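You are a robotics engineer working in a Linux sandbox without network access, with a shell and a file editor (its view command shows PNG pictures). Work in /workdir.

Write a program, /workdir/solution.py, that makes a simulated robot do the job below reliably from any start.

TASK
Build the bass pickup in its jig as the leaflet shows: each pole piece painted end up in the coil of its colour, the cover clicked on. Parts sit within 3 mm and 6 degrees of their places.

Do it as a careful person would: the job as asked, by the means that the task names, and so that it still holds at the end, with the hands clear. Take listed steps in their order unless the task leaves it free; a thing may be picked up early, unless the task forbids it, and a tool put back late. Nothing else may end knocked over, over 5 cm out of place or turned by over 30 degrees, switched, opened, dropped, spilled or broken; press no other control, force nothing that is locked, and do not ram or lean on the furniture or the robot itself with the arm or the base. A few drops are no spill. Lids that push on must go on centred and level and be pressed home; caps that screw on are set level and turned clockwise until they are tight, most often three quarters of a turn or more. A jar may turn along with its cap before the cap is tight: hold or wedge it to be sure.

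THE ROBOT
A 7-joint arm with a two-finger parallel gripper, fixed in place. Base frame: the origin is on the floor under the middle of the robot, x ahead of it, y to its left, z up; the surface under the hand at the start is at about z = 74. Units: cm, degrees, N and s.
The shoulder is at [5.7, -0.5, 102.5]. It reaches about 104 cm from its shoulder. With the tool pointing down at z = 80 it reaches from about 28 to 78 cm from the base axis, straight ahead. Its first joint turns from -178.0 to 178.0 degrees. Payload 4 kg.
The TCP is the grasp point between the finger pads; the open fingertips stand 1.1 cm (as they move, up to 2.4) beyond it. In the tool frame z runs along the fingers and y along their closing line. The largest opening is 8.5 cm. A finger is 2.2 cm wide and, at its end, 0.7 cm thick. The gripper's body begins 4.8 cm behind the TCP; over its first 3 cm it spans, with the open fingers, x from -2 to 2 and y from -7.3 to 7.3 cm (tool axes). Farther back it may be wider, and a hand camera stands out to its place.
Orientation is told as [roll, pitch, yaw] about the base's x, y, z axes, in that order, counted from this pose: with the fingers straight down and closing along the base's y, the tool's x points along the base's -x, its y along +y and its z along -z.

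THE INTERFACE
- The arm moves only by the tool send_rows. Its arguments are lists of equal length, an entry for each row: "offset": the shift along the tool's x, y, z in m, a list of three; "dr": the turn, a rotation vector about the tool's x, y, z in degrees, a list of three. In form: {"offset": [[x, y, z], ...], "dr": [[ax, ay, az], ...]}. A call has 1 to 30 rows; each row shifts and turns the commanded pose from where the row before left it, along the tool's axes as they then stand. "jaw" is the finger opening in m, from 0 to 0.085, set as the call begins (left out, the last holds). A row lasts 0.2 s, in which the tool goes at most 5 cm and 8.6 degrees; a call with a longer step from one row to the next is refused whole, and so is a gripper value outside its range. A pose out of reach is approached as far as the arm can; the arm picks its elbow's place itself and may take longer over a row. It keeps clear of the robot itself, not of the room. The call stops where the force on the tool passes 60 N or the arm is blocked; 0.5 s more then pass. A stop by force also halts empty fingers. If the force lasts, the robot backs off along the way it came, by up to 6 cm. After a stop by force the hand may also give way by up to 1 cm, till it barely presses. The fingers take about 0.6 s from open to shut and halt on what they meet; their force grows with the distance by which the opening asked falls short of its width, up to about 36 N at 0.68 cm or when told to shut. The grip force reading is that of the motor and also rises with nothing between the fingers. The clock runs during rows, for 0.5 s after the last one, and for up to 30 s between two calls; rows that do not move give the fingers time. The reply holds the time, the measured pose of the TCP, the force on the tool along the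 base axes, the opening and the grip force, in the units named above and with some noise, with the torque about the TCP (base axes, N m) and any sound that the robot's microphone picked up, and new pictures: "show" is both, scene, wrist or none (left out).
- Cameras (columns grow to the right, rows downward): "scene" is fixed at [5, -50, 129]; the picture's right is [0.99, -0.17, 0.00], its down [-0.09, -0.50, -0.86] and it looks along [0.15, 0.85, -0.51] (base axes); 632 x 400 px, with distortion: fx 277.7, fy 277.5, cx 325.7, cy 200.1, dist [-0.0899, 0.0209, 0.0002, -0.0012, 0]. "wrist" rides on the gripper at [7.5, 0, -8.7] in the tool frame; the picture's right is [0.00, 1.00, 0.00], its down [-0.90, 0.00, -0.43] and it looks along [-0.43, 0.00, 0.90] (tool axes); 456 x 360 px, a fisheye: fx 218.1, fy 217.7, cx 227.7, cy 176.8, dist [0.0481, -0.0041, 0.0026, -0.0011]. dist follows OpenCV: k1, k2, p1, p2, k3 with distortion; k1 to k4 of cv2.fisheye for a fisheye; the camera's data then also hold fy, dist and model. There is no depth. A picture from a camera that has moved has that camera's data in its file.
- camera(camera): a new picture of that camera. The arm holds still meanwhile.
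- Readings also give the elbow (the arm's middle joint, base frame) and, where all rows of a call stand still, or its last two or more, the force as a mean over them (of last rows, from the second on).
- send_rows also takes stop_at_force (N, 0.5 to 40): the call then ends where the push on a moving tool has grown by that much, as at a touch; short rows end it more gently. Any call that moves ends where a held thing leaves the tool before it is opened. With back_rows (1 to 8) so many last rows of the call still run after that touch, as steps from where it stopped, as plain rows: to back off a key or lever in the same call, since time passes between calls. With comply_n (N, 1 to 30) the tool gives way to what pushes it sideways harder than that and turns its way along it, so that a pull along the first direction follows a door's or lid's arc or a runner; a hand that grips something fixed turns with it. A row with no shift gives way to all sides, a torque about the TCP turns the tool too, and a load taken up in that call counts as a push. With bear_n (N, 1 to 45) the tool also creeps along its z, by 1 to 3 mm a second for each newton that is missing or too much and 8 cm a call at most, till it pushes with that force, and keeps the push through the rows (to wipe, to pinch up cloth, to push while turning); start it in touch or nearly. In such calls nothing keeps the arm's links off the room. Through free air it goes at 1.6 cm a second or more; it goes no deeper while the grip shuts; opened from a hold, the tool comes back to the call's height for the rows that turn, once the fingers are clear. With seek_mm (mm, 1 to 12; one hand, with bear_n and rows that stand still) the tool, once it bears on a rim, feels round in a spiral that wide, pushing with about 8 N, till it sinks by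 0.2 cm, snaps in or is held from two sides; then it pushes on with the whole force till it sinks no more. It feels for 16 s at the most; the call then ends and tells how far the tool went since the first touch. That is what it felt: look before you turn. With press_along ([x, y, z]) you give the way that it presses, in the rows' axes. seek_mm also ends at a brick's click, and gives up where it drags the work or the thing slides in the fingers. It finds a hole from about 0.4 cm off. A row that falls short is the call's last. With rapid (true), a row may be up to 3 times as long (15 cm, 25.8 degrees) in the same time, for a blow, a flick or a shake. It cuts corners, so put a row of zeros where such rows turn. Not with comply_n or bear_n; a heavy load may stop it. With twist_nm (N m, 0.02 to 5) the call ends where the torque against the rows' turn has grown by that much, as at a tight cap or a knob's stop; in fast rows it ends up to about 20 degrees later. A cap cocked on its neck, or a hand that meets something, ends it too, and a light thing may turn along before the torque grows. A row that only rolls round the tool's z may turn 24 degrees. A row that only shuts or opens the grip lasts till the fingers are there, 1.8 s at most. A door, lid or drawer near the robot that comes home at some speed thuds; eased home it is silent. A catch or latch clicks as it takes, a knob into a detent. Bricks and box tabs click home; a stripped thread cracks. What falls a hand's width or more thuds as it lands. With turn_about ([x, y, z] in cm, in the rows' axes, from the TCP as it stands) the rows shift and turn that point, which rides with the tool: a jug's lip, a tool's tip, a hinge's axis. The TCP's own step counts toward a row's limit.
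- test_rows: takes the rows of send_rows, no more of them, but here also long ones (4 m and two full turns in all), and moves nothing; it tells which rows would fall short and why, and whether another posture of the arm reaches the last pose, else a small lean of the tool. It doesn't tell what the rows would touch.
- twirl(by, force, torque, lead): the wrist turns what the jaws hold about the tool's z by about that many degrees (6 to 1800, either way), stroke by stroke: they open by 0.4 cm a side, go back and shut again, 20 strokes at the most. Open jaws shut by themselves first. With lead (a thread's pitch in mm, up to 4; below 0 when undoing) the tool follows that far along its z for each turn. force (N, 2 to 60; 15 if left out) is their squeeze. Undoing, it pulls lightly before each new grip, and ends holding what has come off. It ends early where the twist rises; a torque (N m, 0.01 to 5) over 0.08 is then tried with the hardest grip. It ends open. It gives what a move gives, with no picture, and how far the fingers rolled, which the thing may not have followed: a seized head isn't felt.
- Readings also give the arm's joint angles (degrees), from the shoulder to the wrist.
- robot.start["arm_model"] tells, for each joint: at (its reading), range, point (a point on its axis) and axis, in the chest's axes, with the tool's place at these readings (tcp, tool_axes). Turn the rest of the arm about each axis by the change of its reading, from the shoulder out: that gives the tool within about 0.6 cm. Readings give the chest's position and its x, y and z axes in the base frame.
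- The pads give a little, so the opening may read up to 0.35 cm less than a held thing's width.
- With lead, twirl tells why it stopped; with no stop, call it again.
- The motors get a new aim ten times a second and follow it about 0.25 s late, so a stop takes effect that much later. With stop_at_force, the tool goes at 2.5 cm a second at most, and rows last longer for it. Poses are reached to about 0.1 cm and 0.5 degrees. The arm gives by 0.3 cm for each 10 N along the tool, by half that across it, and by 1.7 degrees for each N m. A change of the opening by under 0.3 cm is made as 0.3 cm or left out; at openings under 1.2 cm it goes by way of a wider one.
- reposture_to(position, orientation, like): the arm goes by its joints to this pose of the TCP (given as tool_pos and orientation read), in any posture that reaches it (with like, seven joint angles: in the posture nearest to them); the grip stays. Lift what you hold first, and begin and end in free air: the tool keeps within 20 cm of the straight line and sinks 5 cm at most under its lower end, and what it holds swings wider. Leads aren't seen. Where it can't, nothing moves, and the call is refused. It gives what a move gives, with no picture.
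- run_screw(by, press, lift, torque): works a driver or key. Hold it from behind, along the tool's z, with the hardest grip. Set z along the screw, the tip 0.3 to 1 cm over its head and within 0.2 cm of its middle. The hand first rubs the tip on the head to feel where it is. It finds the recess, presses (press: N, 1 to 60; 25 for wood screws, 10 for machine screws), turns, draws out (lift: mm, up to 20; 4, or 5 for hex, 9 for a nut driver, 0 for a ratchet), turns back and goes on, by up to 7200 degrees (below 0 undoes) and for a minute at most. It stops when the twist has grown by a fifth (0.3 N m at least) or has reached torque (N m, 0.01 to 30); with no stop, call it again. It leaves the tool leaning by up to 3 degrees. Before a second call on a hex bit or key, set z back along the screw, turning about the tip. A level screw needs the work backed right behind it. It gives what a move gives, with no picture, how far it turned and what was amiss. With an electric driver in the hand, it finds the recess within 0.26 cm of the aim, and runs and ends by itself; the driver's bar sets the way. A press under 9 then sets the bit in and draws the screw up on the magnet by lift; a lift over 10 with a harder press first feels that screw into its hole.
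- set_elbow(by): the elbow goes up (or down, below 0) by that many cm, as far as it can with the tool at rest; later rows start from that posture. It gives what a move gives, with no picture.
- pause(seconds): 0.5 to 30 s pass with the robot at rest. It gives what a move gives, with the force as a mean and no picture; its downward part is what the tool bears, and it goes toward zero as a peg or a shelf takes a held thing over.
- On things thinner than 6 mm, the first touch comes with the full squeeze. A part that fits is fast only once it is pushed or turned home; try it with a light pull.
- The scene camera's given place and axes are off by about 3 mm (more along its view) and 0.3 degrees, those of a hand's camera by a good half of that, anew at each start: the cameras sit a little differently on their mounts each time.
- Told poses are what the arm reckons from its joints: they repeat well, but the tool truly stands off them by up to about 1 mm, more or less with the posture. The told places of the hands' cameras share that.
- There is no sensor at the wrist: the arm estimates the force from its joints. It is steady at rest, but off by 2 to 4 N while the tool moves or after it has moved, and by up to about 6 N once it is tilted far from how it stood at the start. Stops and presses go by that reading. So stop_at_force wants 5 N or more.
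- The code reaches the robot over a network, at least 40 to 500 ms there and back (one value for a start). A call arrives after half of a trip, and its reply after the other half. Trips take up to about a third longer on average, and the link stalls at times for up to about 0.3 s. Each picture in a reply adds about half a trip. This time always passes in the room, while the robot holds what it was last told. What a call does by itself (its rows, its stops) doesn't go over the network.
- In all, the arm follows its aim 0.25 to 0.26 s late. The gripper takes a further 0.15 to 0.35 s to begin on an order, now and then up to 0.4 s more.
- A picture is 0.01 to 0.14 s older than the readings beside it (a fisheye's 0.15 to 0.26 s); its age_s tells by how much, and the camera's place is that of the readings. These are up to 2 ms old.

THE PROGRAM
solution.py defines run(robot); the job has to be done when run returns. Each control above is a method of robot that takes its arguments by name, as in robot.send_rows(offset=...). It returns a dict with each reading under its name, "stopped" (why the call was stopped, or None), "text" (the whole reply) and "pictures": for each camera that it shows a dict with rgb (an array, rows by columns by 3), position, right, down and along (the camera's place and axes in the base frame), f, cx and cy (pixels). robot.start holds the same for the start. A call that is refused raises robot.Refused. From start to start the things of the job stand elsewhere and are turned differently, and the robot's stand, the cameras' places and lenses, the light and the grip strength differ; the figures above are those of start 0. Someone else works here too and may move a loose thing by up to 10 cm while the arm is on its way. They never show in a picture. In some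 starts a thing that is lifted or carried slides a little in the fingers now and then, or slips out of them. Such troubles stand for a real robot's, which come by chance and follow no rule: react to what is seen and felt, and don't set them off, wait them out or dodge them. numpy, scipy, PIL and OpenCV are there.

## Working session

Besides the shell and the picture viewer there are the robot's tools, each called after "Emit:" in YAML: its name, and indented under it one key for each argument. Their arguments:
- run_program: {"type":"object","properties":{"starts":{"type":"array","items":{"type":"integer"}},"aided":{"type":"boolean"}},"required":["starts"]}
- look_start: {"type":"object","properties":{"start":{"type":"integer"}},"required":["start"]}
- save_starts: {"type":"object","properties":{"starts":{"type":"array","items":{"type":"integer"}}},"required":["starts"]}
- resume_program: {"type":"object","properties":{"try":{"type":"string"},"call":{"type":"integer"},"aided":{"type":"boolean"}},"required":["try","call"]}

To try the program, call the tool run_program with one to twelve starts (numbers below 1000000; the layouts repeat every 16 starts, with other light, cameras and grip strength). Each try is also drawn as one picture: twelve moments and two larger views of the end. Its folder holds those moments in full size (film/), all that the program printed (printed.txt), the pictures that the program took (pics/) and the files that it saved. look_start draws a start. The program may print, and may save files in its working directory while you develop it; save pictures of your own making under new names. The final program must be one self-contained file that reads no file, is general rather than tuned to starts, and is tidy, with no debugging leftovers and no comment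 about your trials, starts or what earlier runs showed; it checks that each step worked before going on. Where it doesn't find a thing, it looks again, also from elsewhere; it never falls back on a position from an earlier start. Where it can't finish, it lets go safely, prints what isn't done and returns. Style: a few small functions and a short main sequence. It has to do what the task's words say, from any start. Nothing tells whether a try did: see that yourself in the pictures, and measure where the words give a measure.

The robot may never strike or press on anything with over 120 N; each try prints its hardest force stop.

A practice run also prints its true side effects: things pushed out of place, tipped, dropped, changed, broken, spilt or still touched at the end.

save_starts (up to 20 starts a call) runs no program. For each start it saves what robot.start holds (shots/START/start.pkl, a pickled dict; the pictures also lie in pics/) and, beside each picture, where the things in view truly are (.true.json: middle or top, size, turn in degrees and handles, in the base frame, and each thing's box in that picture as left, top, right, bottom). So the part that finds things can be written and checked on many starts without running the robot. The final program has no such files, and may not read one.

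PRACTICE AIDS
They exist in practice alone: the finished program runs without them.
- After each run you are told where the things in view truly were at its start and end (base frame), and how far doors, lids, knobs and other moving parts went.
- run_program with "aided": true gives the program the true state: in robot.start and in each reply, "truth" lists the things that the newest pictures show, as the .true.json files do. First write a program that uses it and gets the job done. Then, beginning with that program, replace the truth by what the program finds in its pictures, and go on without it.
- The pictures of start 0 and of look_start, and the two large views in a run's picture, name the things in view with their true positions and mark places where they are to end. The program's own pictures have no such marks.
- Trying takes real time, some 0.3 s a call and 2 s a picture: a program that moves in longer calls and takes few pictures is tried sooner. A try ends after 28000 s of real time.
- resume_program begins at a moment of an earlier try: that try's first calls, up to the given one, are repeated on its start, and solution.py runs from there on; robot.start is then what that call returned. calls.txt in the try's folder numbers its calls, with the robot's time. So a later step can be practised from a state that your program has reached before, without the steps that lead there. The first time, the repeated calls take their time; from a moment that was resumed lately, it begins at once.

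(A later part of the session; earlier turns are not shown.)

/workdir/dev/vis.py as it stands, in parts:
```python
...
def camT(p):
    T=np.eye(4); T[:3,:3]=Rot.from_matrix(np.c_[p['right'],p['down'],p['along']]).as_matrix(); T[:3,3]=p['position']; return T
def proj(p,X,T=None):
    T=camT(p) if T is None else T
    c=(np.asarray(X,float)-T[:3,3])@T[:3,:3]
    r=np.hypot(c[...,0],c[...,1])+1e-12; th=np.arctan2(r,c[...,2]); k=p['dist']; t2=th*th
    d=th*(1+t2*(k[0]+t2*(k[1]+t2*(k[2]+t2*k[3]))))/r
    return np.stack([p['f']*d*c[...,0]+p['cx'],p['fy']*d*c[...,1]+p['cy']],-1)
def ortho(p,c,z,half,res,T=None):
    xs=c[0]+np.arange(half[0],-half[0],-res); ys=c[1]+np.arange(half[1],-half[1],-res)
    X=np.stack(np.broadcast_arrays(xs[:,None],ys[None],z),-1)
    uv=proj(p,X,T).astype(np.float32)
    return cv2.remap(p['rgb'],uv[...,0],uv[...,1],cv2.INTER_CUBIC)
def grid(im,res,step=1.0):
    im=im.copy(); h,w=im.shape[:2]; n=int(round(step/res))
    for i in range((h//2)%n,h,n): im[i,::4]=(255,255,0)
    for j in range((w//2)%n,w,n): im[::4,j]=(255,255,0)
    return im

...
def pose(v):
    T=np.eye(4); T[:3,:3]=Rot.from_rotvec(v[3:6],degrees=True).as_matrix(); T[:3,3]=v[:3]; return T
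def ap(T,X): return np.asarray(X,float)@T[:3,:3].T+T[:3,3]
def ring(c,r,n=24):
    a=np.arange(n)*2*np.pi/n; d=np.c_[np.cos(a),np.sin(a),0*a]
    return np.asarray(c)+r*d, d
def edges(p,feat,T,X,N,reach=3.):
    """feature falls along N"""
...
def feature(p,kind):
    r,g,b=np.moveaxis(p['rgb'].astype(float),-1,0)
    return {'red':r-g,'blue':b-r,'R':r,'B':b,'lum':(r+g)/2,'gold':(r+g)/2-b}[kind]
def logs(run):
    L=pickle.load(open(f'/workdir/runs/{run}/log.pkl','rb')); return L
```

```bash
cd /workdir; cat > /tmp/a.py <<'EOF'
import sys; sys.path.insert(0,'/workdir/dev')
from vis import *
L=logs('004_start7')
CAM=pose(np.array([0.153,0.085,-0.066,-0.14,0.222,-0.059]))
def line(a,b,nrm,n=12):
    t=np.linspace(0,1,n)[:,None]; return np.array(a)*(1-t)+np.array(b)*t, np.tile(np.array(nrm,float),(n,1))
def fit(idx,model,x0,kind,names,show=True):
    x=np.array(x0,float); views=[L[i]['pictures']['wrist'] for i in idx]
    for reach in (4,3,2,2):
        X,N=model(x); M=[]
        for p in views:
            T=camT(p)@CAM; q,n,w=edges(p,feature(p,kind),T,X,N,reach); M.append((p,T,q,n,w>4))
        def res(v):
            X=model(v)[0]; return np.concatenate([((proj(p,X,T)-q)*n).sum(1)[ok] for p,T,q,n,ok in M]+[0.01*(v-x0)])
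        s=least_squares(res,x,loss='cauchy',f_scale=.3); x=s.x
    print(idx,dict(zip(names.split(),np.round(x,3).tolist())),'mad',np.median(np.abs(s.fun)).round(3))
    return x
def place(parts,v):
    X=np.vstack([a for a,b in parts]); N=np.vstack([b for a,b in parts]); T=pose(np.r_[v[:3],0,0,v[3]]); return ap(T,X),N@T[:3,:3].T
def coil(v):
    ps=[ring([k*v[4],0,0],v[5]) for k in (-1.5,-.5,.5,1.5)]+[ring([k*v[6],0,0],v[7],10) for k in (-1,1)]
    ps=[(a,-b) for a,b in ps]
    for s in (-1,1): ps+=[line([-3.4,s*v[9],0],[3.4,s*v[9],0],[0,s,0]),line([s*v[8],-.4,0],[s*v[8],.4,0],[s,0,0],5)]
    return place(ps,v)
nm='x y z yaw pitch r pinx pinr hl hw'
for idx in ([28,29,31,33,35,36,37],[29],[31],[35]): fit(idx,coil,[53.5,-31.5,76.2,-94,1.9,.46,1.9,.18,4.1,1.05],'R',nm)
for idx in ([28,29,31,33,35,36,37],[29],[31],[35]): fit(idx,coil,[59.5,-32.5,76.2,-86,1.9,.46,1.9,.18,4.1,1.05],'B',nm)
def cover(v):
    ps=[ring([k*v[4],s*v[6],0],v[5]) for k in (-1.5,-.5,.5,1.5) for s in (-1,1)]
    ps=[(a,-b) for a,b in ps]
    for s in (-1,1): ps+=[line([-4,s*v[8],0],[4,s*v[8],0],[0,s,0]),line([s*v[7],-2,0],[s*v[7],2,0],[s,0,0],8)]
    return place(ps,v)
for idx in ([28,29,31,35,36,37],[28],[37],[31]): fit(idx,cover,[67,-32,76.5,-95,1.9,.5,1.15,4.55,2.55],'lum','x y z yaw pitch r row hl hw')
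def plate(v):
    ps=[]
    for s in (-1,1):
        for t in (-1,1):
            ps+=[line([t*4.15,s*v[5],0],[t*4.6,s*v[5],0],[0,s,0],5),line([s*v[4],t*2.15,0],[s*v[4],t*2.6,0],[s,0,0],5)]
    return place(ps,v)
for idx in ([17,19,21,23,24,25],[17],[19],[21],[23]): fit(idx,plate,[61,-12,76.8,-90,4.8,2.8],'gold','x y z yaw hl hw')
ims=[]
for i in (17,19,23,25,18,22):
    p=L[i]['pictures']['wrist']; ims.append(grid(ortho(p,(61.03,-11.96),76.8,(4,7),1/60,camT(p)@CAM),1/60))
M=np.vstack([np.hstack(ims[i:i+2]) for i in (0,2,4)])
Image.fromarray((255*(M/255.)**0.7).astype(np.uint8)).save('/tmp/m1.png')
EOF
python3 /tmp/a.py
```

```text
[28, 29, 31, 33, 35, 36, 37] {'x': 53.54, 'y': -31.495, 'z': 76.232, 'yaw': -93.909, 'pitch': 1.921, 'r': 0.461, 'pinx': 1.913, 'pinr': 0.175, 'hl': 4.102, 'hw': 1.067} mad 0.253
[29] {'x': 52.119, 'y': -31.289, 'z': 72.873, 'yaw': -93.888, 'pitch': 2.42, 'r': 0.585, 'pinx': 2.416, 'pinr': 0.223, 'hl': 5.168, 'hw': 1.341} mad 0.088
[31] {'x': 52.536, 'y': -31.431, 'z': 73.752, 'yaw': -93.863, 'pitch': 2.281, 'r': 0.558, 'pinx': 2.274, 'pinr': 0.208, 'hl': 4.867, 'hw': 1.267} mad 0.087
[35] {'x': 53.591, 'y': -31.526, 'z': 76.365, 'yaw': -93.995, 'pitch': 1.899, 'r': 0.466, 'pinx': 1.893, 'pinr': 0.176, 'hl': 4.043, 'hw': 1.054} mad 0.059
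[28, 29, 31, 33, 35, 36, 37] {'x': 59.51, 'y': -32.475, 'z': 76.191, 'yaw': -85.864, 'pitch': 1.92, 'r': 0.468, 'pinx': 1.921, 'pinr': 0.176, 'hl': 4.104, 'hw': 1.06} mad 0.284
[29] {'x': 59.518, 'y': -32.452, 'z': 75.858, 'yaw': -85.787, 'pitch': 1.976, 'r': 0.489, 'pinx': 1.973, 'pinr': 0.19, 'hl': 4.217, 'hw': 1.088} mad 0.079
[31] {'x': 59.719, 'y': -32.667, 'z': 72.063, 'yaw': -85.955, 'pitch': 2.52, 'r': 0.625, 'pinx': 2.521, 'pinr': 0.24, 'hl': 5.371, 'hw': 1.394} mad 0.079
[35] {'x': 59.377, 'y': -32.326, 'z': 80.173, 'yaw': -85.909, 'pitch': 1.341, 'r': 0.333, 'pinx': 1.342, 'pinr': 0.129, 'hl': 2.858, 'hw': 0.739} mad 0.068
[28, 29, 31, 35, 36, 37] {'x': 66.998, 'y': -31.966, 'z': 76.479, 'yaw': -94.853, 'pitch': 1.922, 'r': 0.522, 'row': 1.138, 'hl': 4.554, 'hw': 2.558} mad 0.189
[28] {'x': 66.988, 'y': -32.054, 'z': 76.031, 'yaw': -94.887, 'pitch': 1.984, 'r': 0.544, 'row': 1.174, 'hl': 4.712, 'hw': 2.643} mad 0.073
[37] {'x': 67.672, 'y': -31.928, 'z': 72.751, 'yaw': -94.909, 'pitch': 2.343, 'r': 0.634, 'row': 1.385, 'hl': 5.559, 'hw': 3.126} mad 0.071
[31] {'x': 66.85, 'y': -31.957, 'z': 76.728, 'yaw': -94.938, 'pitch': 1.885, 'r': 0.516, 'row': 1.117, 'hl': 4.457, 'hw': 2.503} mad 0.105
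[17, 19, 21, 23, 24, 25] {'x': 61.041, 'y': -11.97, 'z': 77.011, 'yaw': -89.838, 'hl': 4.706, 'hw': 2.719} mad 0.194
[17] {'x': 61.0, 'y': -12.0, 'z': 76.8, 'yaw': -90.0, 'hl': 4.8, 'hw': 2.8} mad 0.0
[19] {'x': 61.112, 'y': -14.317, 'z': 71.723, 'yaw': -90.126, 'hl': 9.084, 'hw': 3.938} mad 0.043
[21] {'x': 61.0, 'y': -12.0, 'z': 76.8, 'yaw': -90.0, 'hl': 4.8, 'hw': 2.8} mad 0.0
[23] {'x': 61.001, 'y': -12.423, 'z': 74.616, 'yaw': -89.824, 'hl': 5.175, 'hw': 3.352} mad 0.042
```

View /tmp/m1.png

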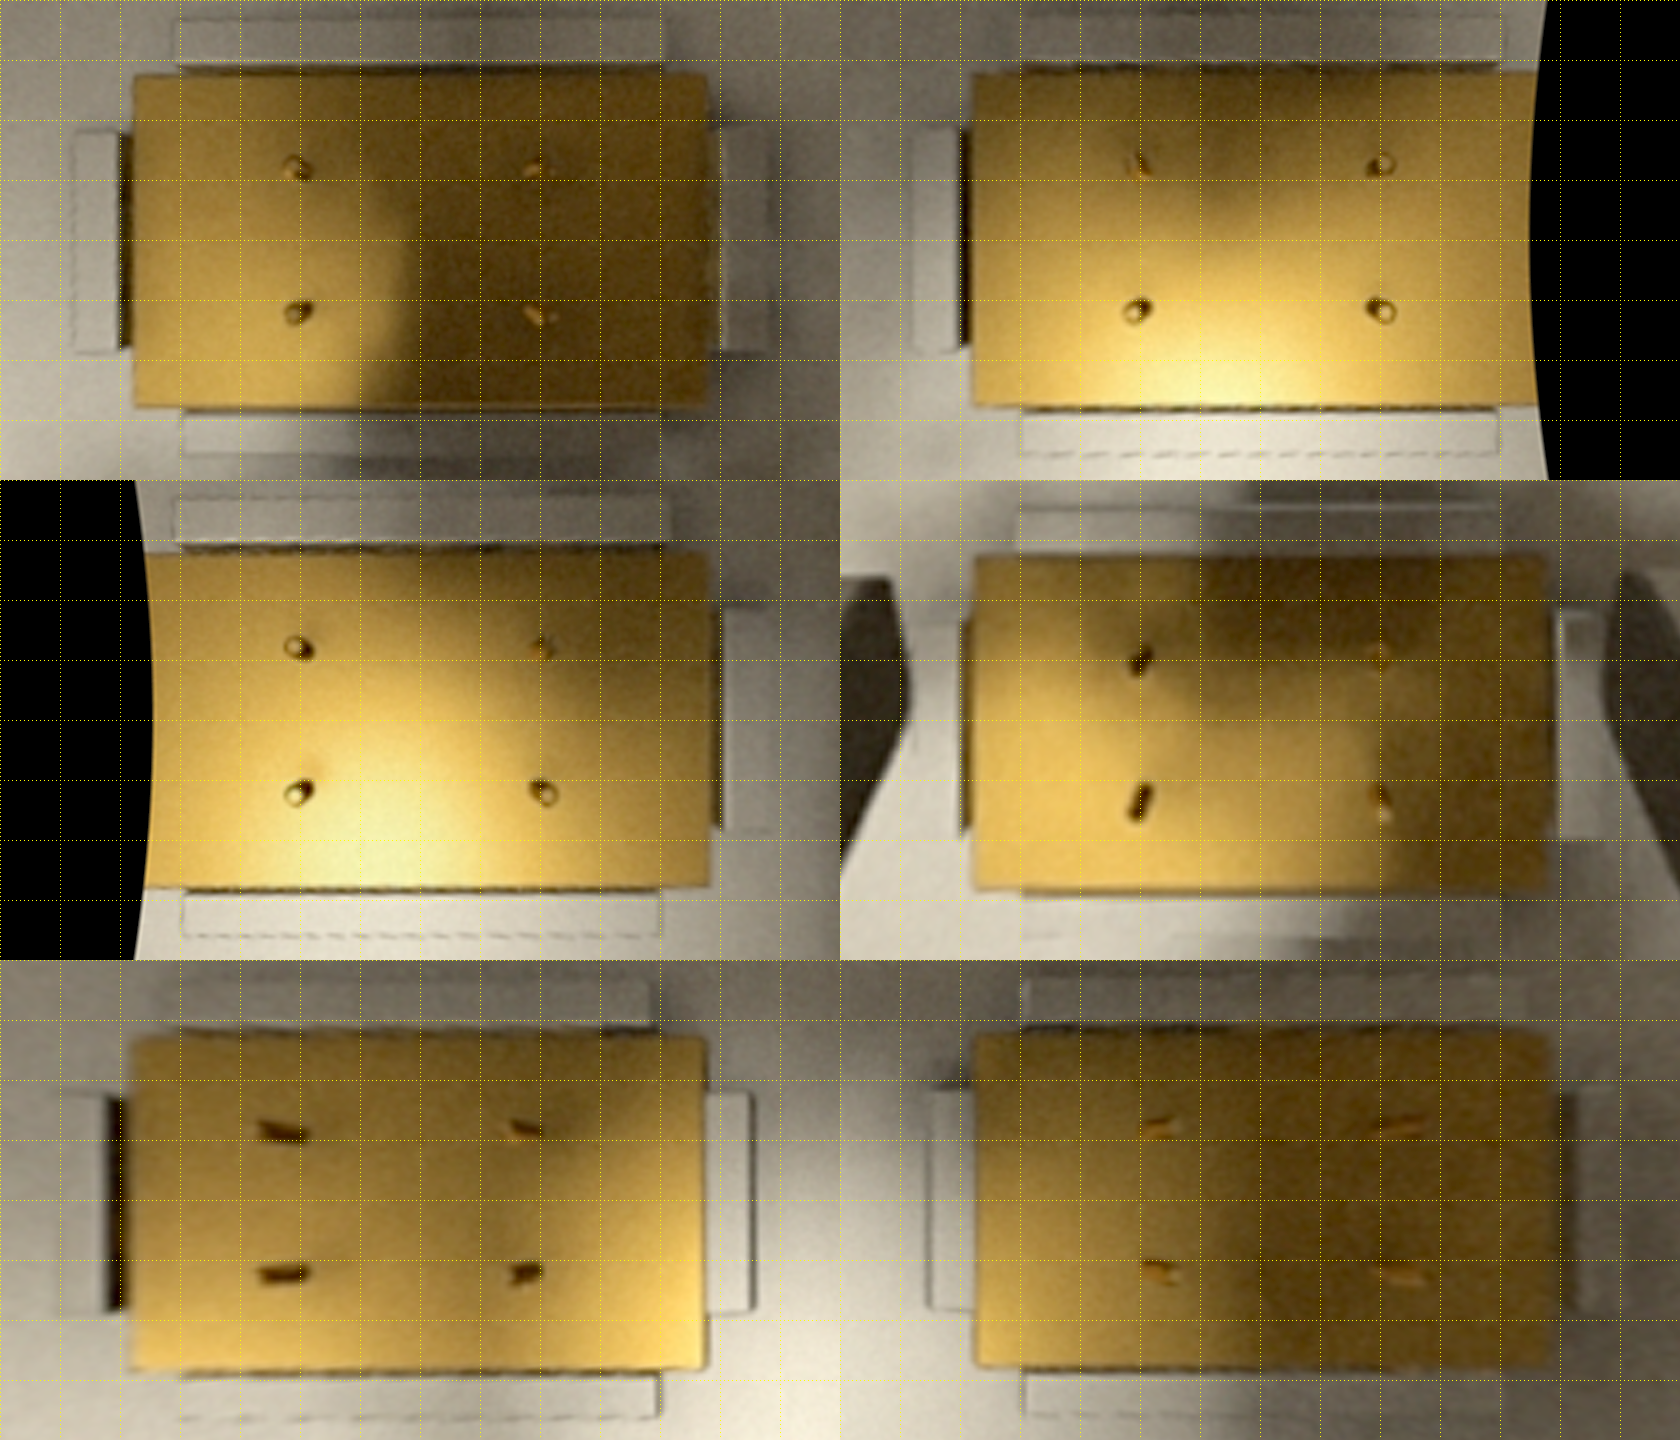

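```bash
cd /workdir; cat > /tmp/a.py <<'EOF'
import sys; sys.path.insert(0,'/workdir/dev')
from vis import *
L=logs('004_start7')
CAM=pose(np.array([0.153,0.085,-0.066,-0.14,0.222,-0.059]))
ims=[]
for i in (54,64,69,74):
    r=L[i]; p=r['pictures']['wrist']
    R=Rot.from_euler('xyz',r['orientation'],degrees=True).as_matrix()@np.diag([-1.,1,-1])
    T=np.eye(4);T[:3,:3]=R;T[:3,3]=r['tool_pos']
    C=np.linalg.inv(T)@camT(p)@CAM
    print(np.round((np.linalg.inv(T)@camT(p))[:3],4).tolist(), r['width'])
    res=1/50
    zs=np.arange(-6,4,res); ys=np.arange(-8,8,res)
    X=np.stack(np.broadcast_arrays(1.1,ys[None],zs[:,None]),-1)
    uv=proj(p,X,C).astype(np.float32)
    im=cv2.remap(p['rgb'],uv[...,0],uv[...,1],cv2.INTER_CUBIC)
    im=(255*(im/255.)**0.5).astype(np.uint8)
    im=grid(im,res); im[300,::2]=(255,0,0); im[::2,400]=(255,0,0)
    ims.append(im)
Image.fromarray(np.vstack([np.hstack(ims[:2]),np.hstack(ims[2:])])).save('/tmp/m1.png')
EOF
python3 /tmp/a.py; python3 -c "
from PIL import Image
im=Image.open('/workdir/runs/004_start7/film.png'); print(im.size)"
```

```text
[[0.0004, -0.9032, -0.4293, 7.4347], [1.0, 0.0004, 0.0001, -0.0278], [0.0001, -0.4293, 0.9032, -8.7331]] 8.53
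[[0.0004, -0.9028, -0.43, 7.4603], [1.0, 0.0005, -0.0002, -0.0027], [0.0004, -0.43, 0.9028, -8.71]] 4.04
[[0.0002, -0.9029, -0.4299, 7.4401], [1.0, 0.0001, 0.0001, -0.009], [-0.0001, -0.4299, 0.9029, -8.75]] 2.04
[[0.0004, -0.9029, -0.4299, 7.45], [1.0, 0.0004, 0.0002, 0.006], [-0.0, -0.4299, 0.9029, -8.73]] 1.04
(1280, 1000)
```

View /tmp/m1.png

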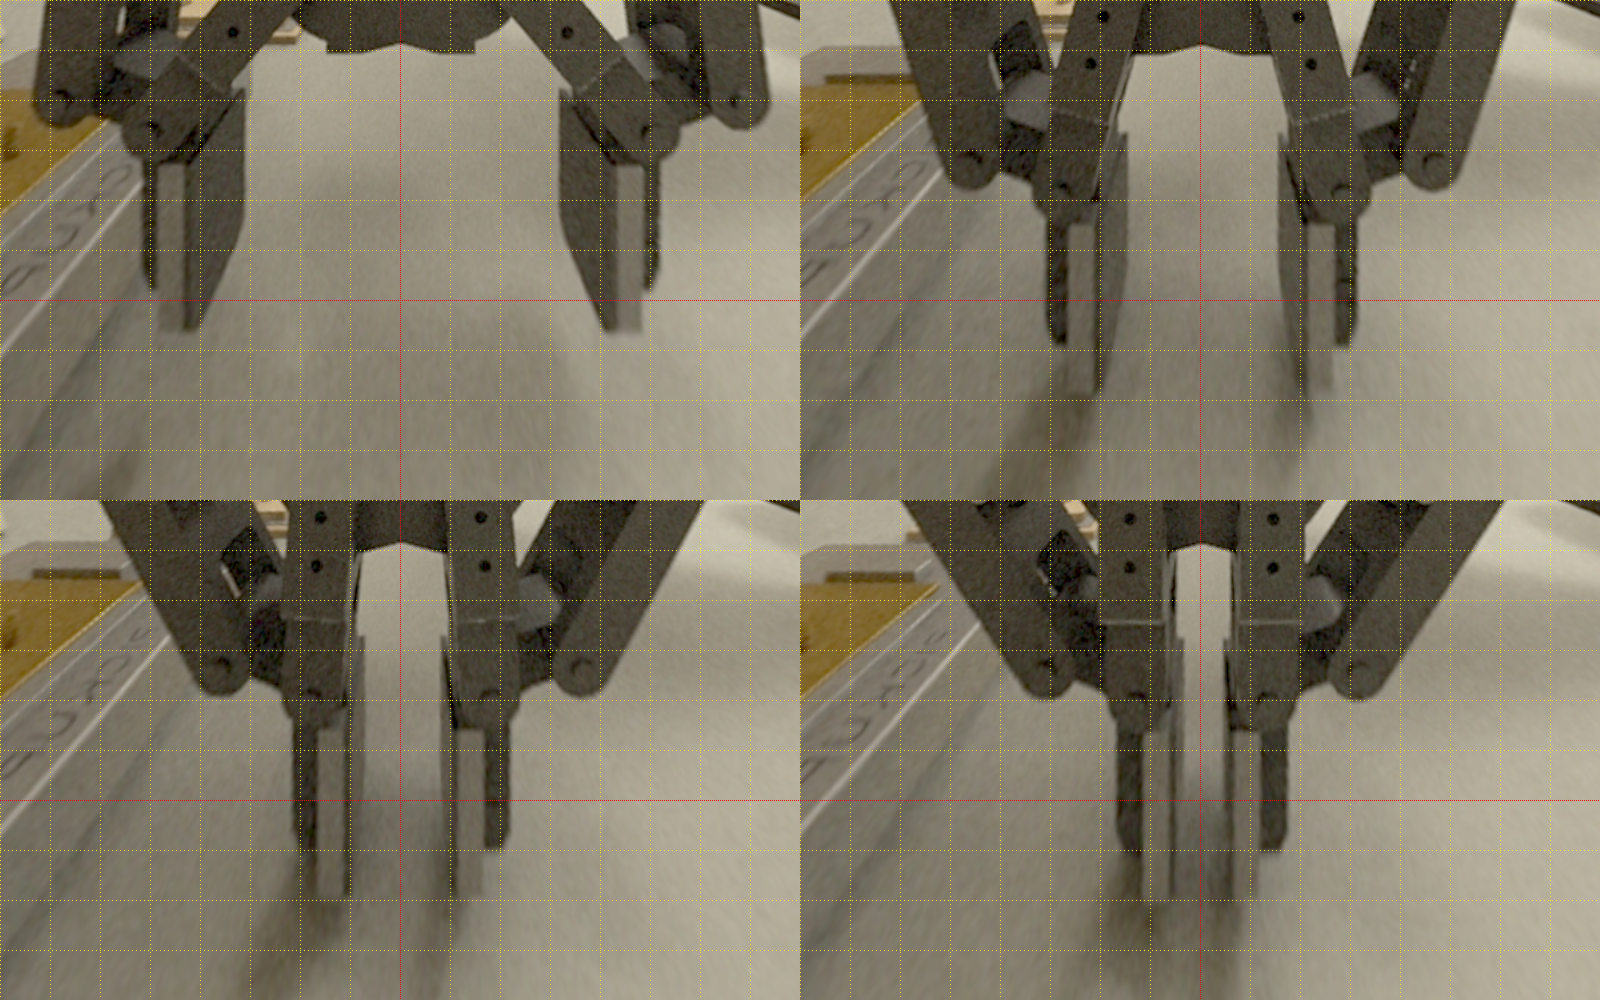

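View /workdir/runs/004_start7/film.png

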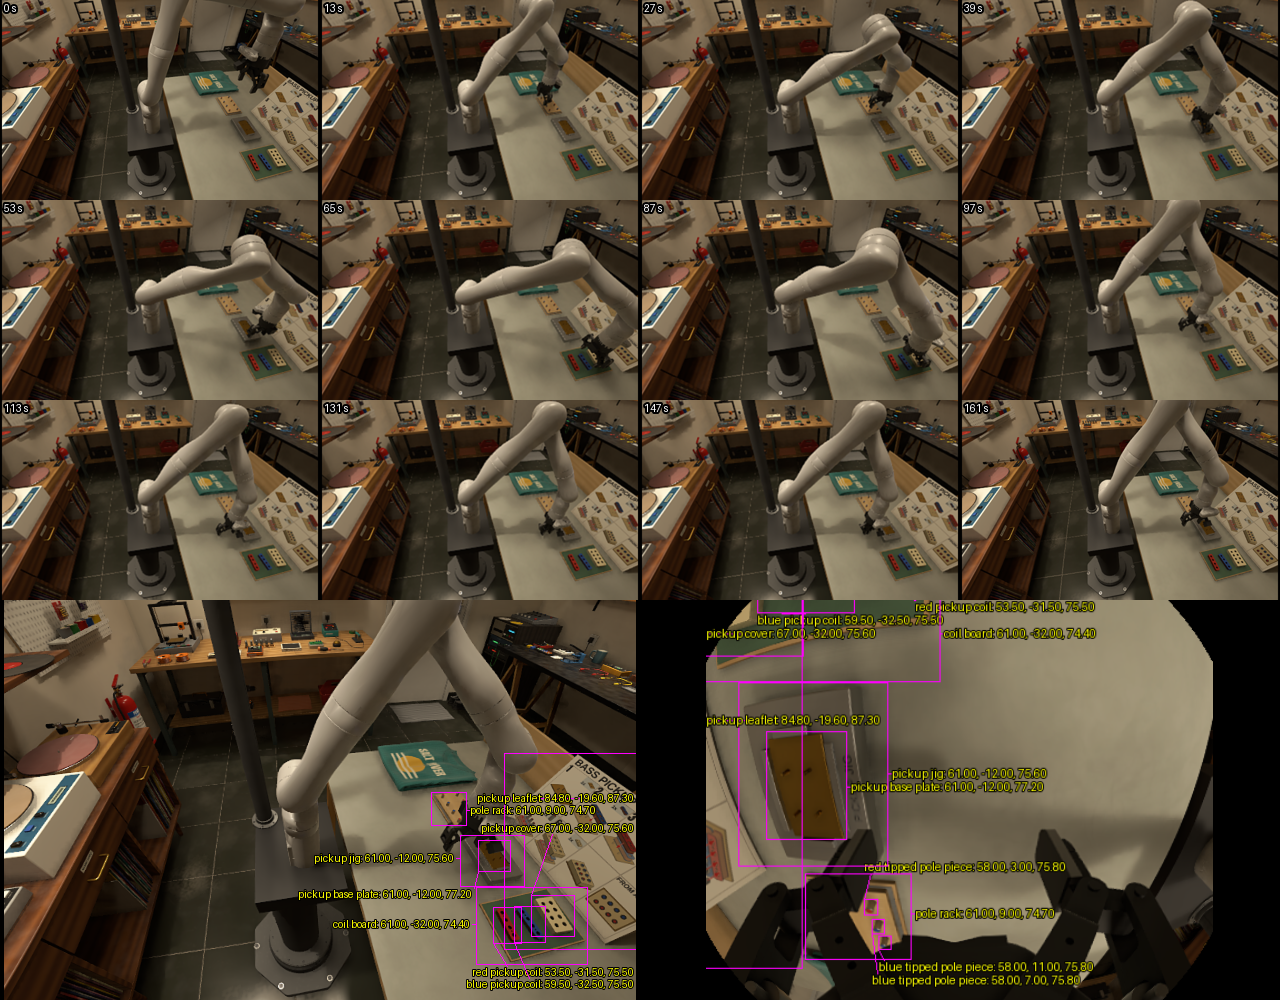

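```bash
cd /workdir; cat > dev/core.py <<'EOF'
import pickle
import cv2
import numpy as np
from scipy.ndimage import gaussian_filter1d, map_coordinates
from scipy.optimize import least_squares
from scipy.spatial.transform import Rotation

UP = np.array([0., 0., 1.])
DOWN_TOOL = np.diag([-1., 1., -1.])

def frame(place=(0, 0, 0), turn=(0, 0, 0)):
    T = np.eye(4)
    T[:3, :3] = Rotation.from_rotvec(turn, degrees=True).as_matrix() if np.ndim(turn) == 1 else turn
    T[:3, 3] = place
    return T
def apply(T, points): return np.asarray(points, float) @ T[:3, :3].T + T[:3, 3]
def turn_of(T): return Rotation.from_matrix(T[:3, :3]).as_rotvec(degrees=True)
inv = np.linalg.inv
def hand(place, yaw, lean=(0, 0)):
    return frame(place, (lean[1], -lean[0], 0)) @ frame(turn=(0, 0, yaw)) @ frame(turn=DOWN_TOOL)
def yaw_and_lean(T):
    z = T[:3, 2]
    lean = z[:2] / max(np.hypot(*z[:2]), 1e-9) * np.degrees(np.arctan2(np.hypot(*z[:2]), -z[2]))
    return turn_of(inv(hand((0, 0, 0), 0, lean)) @ T)[2] * -1 % 360, lean
def tip_depth(w): return np.sqrt(5.715 ** 2 - (w / 2 - .6) ** 2) - 3.275

class Arm:
    def __init__(self, robot):
        self.robot = robot; self.log = []
        self.read(robot.start)
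        self.aim = self.pose.copy()
        self.yaw = yaw_and_lean(self.aim)[0]
        self.yaw += 360 * round((180 + robot.start['joint angles'][6] - self.yaw) / 360)
    def read(self, r):
        self.reply = r; self.log.append(r)
        self.pose = frame(r['tool_pos'], Rotation.from_euler('xyz', r['orientation'], degrees=True).as_matrix() @ DOWN_TOOL)
    def move(self, goal, step=4., rest=0, tag='', **options):
        yaw, lean = yaw_and_lean(goal)
        a = np.r_[self.aim[:3, 3], self.yaw, yaw_and_lean(self.aim)[1]]
        b = np.r_[goal[:3, 3], yaw, lean]
        n = int(max(np.linalg.norm((b - a)[:3]) / step, np.linalg.norm((b - a)[3:]) / 7)) + 1
        path = [a + (b - a) * min(k / n, 1) for k in range(1, n + rest + 1)]
        while path:
            chunk, path = path[:30], path[30:]
            poses = [self.aim] + [hand(v[:3], v[3], v[4:]) for v in chunk]
            rows = [inv(p) @ q for p, q in zip(poses, poses[1:])]
            o = {k: v for k, v in options.items() if k != 'show' or not path}
            self.read(self.robot.send_rows(offset=[(r[:3, 3] / 100).tolist() for r in rows], dr=[turn_of(r).tolist() for r in rows], **o))
            self.aim, self.yaw = poses[-1], chunk[-1][3]
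            if self.reply['stopped'] or 'bear_n' in options:
                self.aim = self.pose.copy(); self.yaw = yaw_and_lean(self.aim)[0]
                break
        r = self.reply
        extra = [l for l in r['text'].split('\n') if l.split(':')[0] not in ('time','tool_pos','orientation','ft_force','mean force','moment','width','finger_force','joint angles','elbow',"joints allow a turn about the tool's z of",'chest position','chest axes')]
        print(len(self.log)-1, tag, r['tool_pos'], 'err', np.round(self.pose[:3,3]-goal[:3,3],2), 'F', r['ft_force'], 'w', r['width'], r['finger_force'], 't', r['time'], [e[:150] for e in extra], {k:v for k,v in r.items() if 'sound' in k})
        return r
EOF
cat dev/core.py > solution.py; cat >> solution.py <<'EOF'
def run(robot):
    a = Arm(robot)
    def T(name):
        for t in a.reply.get('truth',[]):
            if name in t['name']: print('   TRUE', t['name'], t['centre'], t['yaw'], t['tilt'], t['foot_top_z'])
    ox,oy=0.03,0.03
    def go(x,y,z,yaw,**k): return a.move(hand((x+ox,y+oy,z),yaw),**k)
    try:
        go(61,-12,84,90,jaw=0.0)
        go(61,-12,80,90)
        go(61,-12,78.5,90,step=.06,stop_at_force=5,tag='plate touch')
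        go(61,-12,84,90)
        for name,x,y,yaw,tx in (('blue pickup',59.5,-32.5,94,62.14),('red pickup',53.5,-31.5,86,59.86)):
            go(x,y,84,yaw,jaw=0.034)
            go(x,y,79.5,yaw,rest=2,show='wrist')
            go(x,y,76.2-.65+2.43,yaw,step=.3,stop_at_force=8)
            a.move(a.aim,rest=4,jaw=0.0,show='wrist',tag='grip'); T(name)
            go(x,y,83,yaw,step=1,rest=2,show='wrist'); T(name)
            go(tx,-12,83,90,step=2)
            go(tx,-12,81.5,90,step=.5,rest=2,show='wrist'); T(name)
            go(tx,-12,80.75,90,step=.05,stop_at_force=6,tag='insert',show='wrist'); T(name)
            a.move(a.aim,rest=4,jaw=0.03,show='wrist',tag='release'); T(name)
            go(tx,-12,82,90,rest=2,show='wrist'); T(name)
            a.move(a.aim,rest=4,jaw=0.0)
            go(tx,-12,80,90,step=.06,stop_at_force=6,tag='press1',show='wrist'); T(name)
            go(tx,-12,79.8,90,step=.06,stop_at_force=25,tag='press2',show='wrist'); T(name)
            go(tx,-12,84,90)
            go(tx,-4.5,82,90,jaw=0.085,rest=4,show='wrist'); T(name)
            go(tx,-12,84,90)
        for x,y,tx,ty in ((58,7,62.14,-12.96),(58,11,62.14,-11.04),(58,3,59.86,-11.04)):
            go(x,y,84,180,jaw=0.022)
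            go(x,y,80,180,rest=2,show='wrist')
            go(x,y,76.9-.75+2.44,180,step=.3,stop_at_force=8)
            a.move(a.aim,rest=4,jaw=0.0,show='wrist',tag='grip')
            go(x,y,80,180,step=.1,rest=2,tag='lift')
            go(x,y,83.5,180,step=1,rest=2,show='wrist')
            go(tx,ty,83.5,180,step=2)
            go(tx,ty,82.3,180,step=.5,rest=2,show='wrist'); T('pole p')
            go(tx,ty,81.45,180,step=.05,stop_at_force=6,tag='insert',show='wrist')
            a.move(a.aim,rest=4,jaw=0.018,show='wrist',tag='release'); T('pole p')
            go(tx,ty,83,180,rest=2,show='wrist')
            a.move(a.aim,rest=4,jaw=0.0)
            go(tx,ty,80.5,180,step=.07,stop_at_force=6,tag='press1')
            go(tx,ty,80.5,180,step=.07,stop_at_force=20,tag='press2')
            go(tx,ty,84,180,rest=2,show='wrist',jaw=.05); T('pole p')
    finally:
        pickle.dump(a.log, open('log.pkl','wb'))
EOF
python3 - <<'EOF'
import sys; sys.path.insert(0,'/workdir/dev')
from core import *
for y,l in ((10,(0,0)),(180,(10,5)),(270,(-20,30)),(359,(3,0))): print(yaw_and_lean(hand((1,2,3),y,l)), hand((1,2,3),y,l)[:3,2])
EOF
```

```text
(np.float64(9.999999999999998), array([0., 0.])) [ 0.  0. -1.]
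(np.float64(180.0), array([10.,  5.])) [ 0.17342741  0.08671371 -0.98102175]
(np.float64(269.99999999999994), array([-20.,  30.])) [-0.32647924  0.48971886 -0.80844712]
(np.float64(359.0), array([3., 0.])) [ 0.05233596  0.         -0.99862953]
```

Emit:
run_program:
  starts: [7]
  aided: true

```text
start 7: the program ran to its end; ended at 194 s after 82 calls; force stops 0; side effects: none; picture: runs/006_start7/film.png
truly, at the start (base frame, cm): red pickup coil middle [53.5, -31.5, 75.5], turned -94.0 degrees; blue pickup coil middle [59.5, -32.5, 75.5], turned -86.0 degrees; pickup cover middle [67.0, -32.0, 75.6], turned -95.0 degrees; pickup base plate middle [61.0, -12.0, 77.2], turned -90.0 degrees; pickup jig middle [61.0, -12.0, 75.6], turned -90.0 degrees; pole rack middle [61.0, 9.0, 74.7], turned -90.0 degrees; coil board middle [61.0, -32.0, 74.4], turned -90.0 degrees
truly, at the end (base frame, cm): red pickup coil middle [59.9, -12.0, 77.6], turned -90.0 degrees; red tipped pole piece middle [58.0, 15.0, 75.8], turned -90.0 degrees; red tipped pole piece middle [59.9, -11.0, 77.9], turned -90.0 degrees; red tipped pole piece middle [64.0, 11.0, 75.8], turned -90.0 degrees; red tipped pole piece middle [64.0, 7.0, 75.8], turned -90.0 degrees; blue pickup coil middle [62.2, -11.9, 77.6], turned -90.0 degrees; blue tipped pole piece middle [62.3, -10.3, 78.8], turned -6.0 degrees; blue tipped pole piece middle [65.3, -12.8, 77.5], turned -83.0 degrees; blue tipped pole piece middle [64.0, 15.0, 75.8], turned -90.0 degrees; blue tipped pole piece middle [64.0, 3.0, 75.8], turned -90.0 degrees; pickup cover middle [67.0, -32.0, 75.6], turned -95.0 degrees; pickup base plate middle [61.0, -12.0, 77.2], turned -90.0 degrees; pickup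 jig middle [61.0, -12.0, 75.6], turned -90.0 degrees; pole rack middle [61.0, 9.0, 74.7], turned -90.0 degrees; coil board middle [61.0, -32.0, 74.4], turned -90.0 degrees; pickup leaflet middle [84.8, -19.6, 87.3], turned -87.0 degrees
.0, 15.0, 75.8] -90.0 0 [74.8, 76.9]
   TRUE red tipped pole piece [59.8, -11.0, 79.5] -90.0 1 [78.4, 80.5]
   TRUE red tipped pole piece [64.0, 11.0, 75.8] -90.0 0 [74.8, 76.9]
   TRUE red tipped pole piece [64.0, 7.0, 75.8] -90.0 0 [74.8, 76.9]
   TRUE blue tipped pole piece [62.3, -10.3, 78.8] -6.0 90 [78.2, 79.3]
   TRUE blue tipped pole piece [65.3, -12.8, 77.5] -83.0 117 [76.5, 78.4]
   TRUE blue tipped pole piece [64.0, 15.0, 75.8] -90.0 0 [74.8, 76.9]
   TRUE blue tipped pole piece [64.0, 3.0, 75.8] -90.0 0 [74.8, 76.9]
76 insert [59.91, -11.05, 81.34] err [ 0.02 -0.04 -0.11] F [0.8, 0.8, 0.9] w 0.96 40.9 t 177.7 [] {}
77 release [59.9, -11.04, 81.34] err [ 0.01 -0.03 -0.11] F [0.6, 0.9, 1.1] w 1.8 0.1 t 179.5 [] {}
   TRUE red tipped pole piece [58.0, 15.0, 75.8] -90.0 0 [74.8, 76.9]
   TRUE red tipped pole piece [59.8, -11.0, 77.9] -90.0 0 [76.9, 79.0]
   TRUE red tipped pole piece [64.0, 11.0, 75.8] -90.0 0 [74.8, 76.9]
   TRUE red tipped pole piece [64.0, 7.0, 75.8] -90.0 0 [74.8, 76.9]
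   TRUE blue tipped pole piece [62.3, -10.3, 78.8] -6.0 90 [78.2, 79.3]
   TRUE blue tipped pole piece [65.3, -12.8, 77.5] -83.0 117 [76.5, 78.4]
   TRUE blue tipped pole piece [64.0, 15.0, 75.8] -90.0 0 [74.8, 76.9]
   TRUE blue tipped pole piece [64.0, 3.0, 75.8] -90.0 0 [74.8, 76.9]
78  [59.87, -11.02, 82.82] err [-0.02 -0.01 -0.18] F [0.4, 1.6, -0.7] w 1.8 0.1 t 180.7 [] {}
79  [59.87, -11.02, 82.82] err [-0.02 -0.01 -0.18] F [0.4, 1.6, -0.7] w 0.0 32.1 t 182.8 [] {}
80 press1 [59.9, -11.04, 81.4] err [ 0.01 -0.03  0.9 ] F [-0.1, 0.6, 0.7] w 0.0 31.0 t 188.6 ["stopped in row 26: the force on the tool changed by as much as was asked; the commanded pose now lies on the row's line, as far along as the tool got"] {}
81 press2 [60.0, -10.99, 81.39] err [0.11 0.02 0.89] F [-3.2, 1.0, 14.4] w 0.0 31.3 t 191.8 [] {}
82  [59.87, -10.97, 83.98] err [-0.02  0.04 -0.02] F [1.0, 1.0, -0.4] w 5.04 0.0 t 193.4 [] {}
   TRUE red tipped pole piece [58.0, 15.0, 75.8] -90.0 0 [74.8, 76.9]
   TRUE red tipped pole piece [59.9, -11.0, 77.9] -90.0 0 [76.9, 79.0]
   TRUE red tipped pole piece [64.0, 11.0, 75.8] -90.0 0 [74.8, 76.9]
   TRUE red tipped pole piece [64.0, 7.0, 75.8] -90.0 0 [74.8, 76.9]
   TRUE blue tipped pole piece [62.3, -10.3, 78.8] -6.0 90 [78.2, 79.3]
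   TRUE blue tipped pole piece [65.3, -12.8, 77.5] -83.0 117 [76.5, 78.4]
   TRUE blue tipped pole piece [64.0, 15.0, 75.8] -90.0 0 [74.8, 76.9]
   TRUE blue tipped pole piece [64.0, 3.0, 75.8] -90.0 0 [74.8, 76.9]
```

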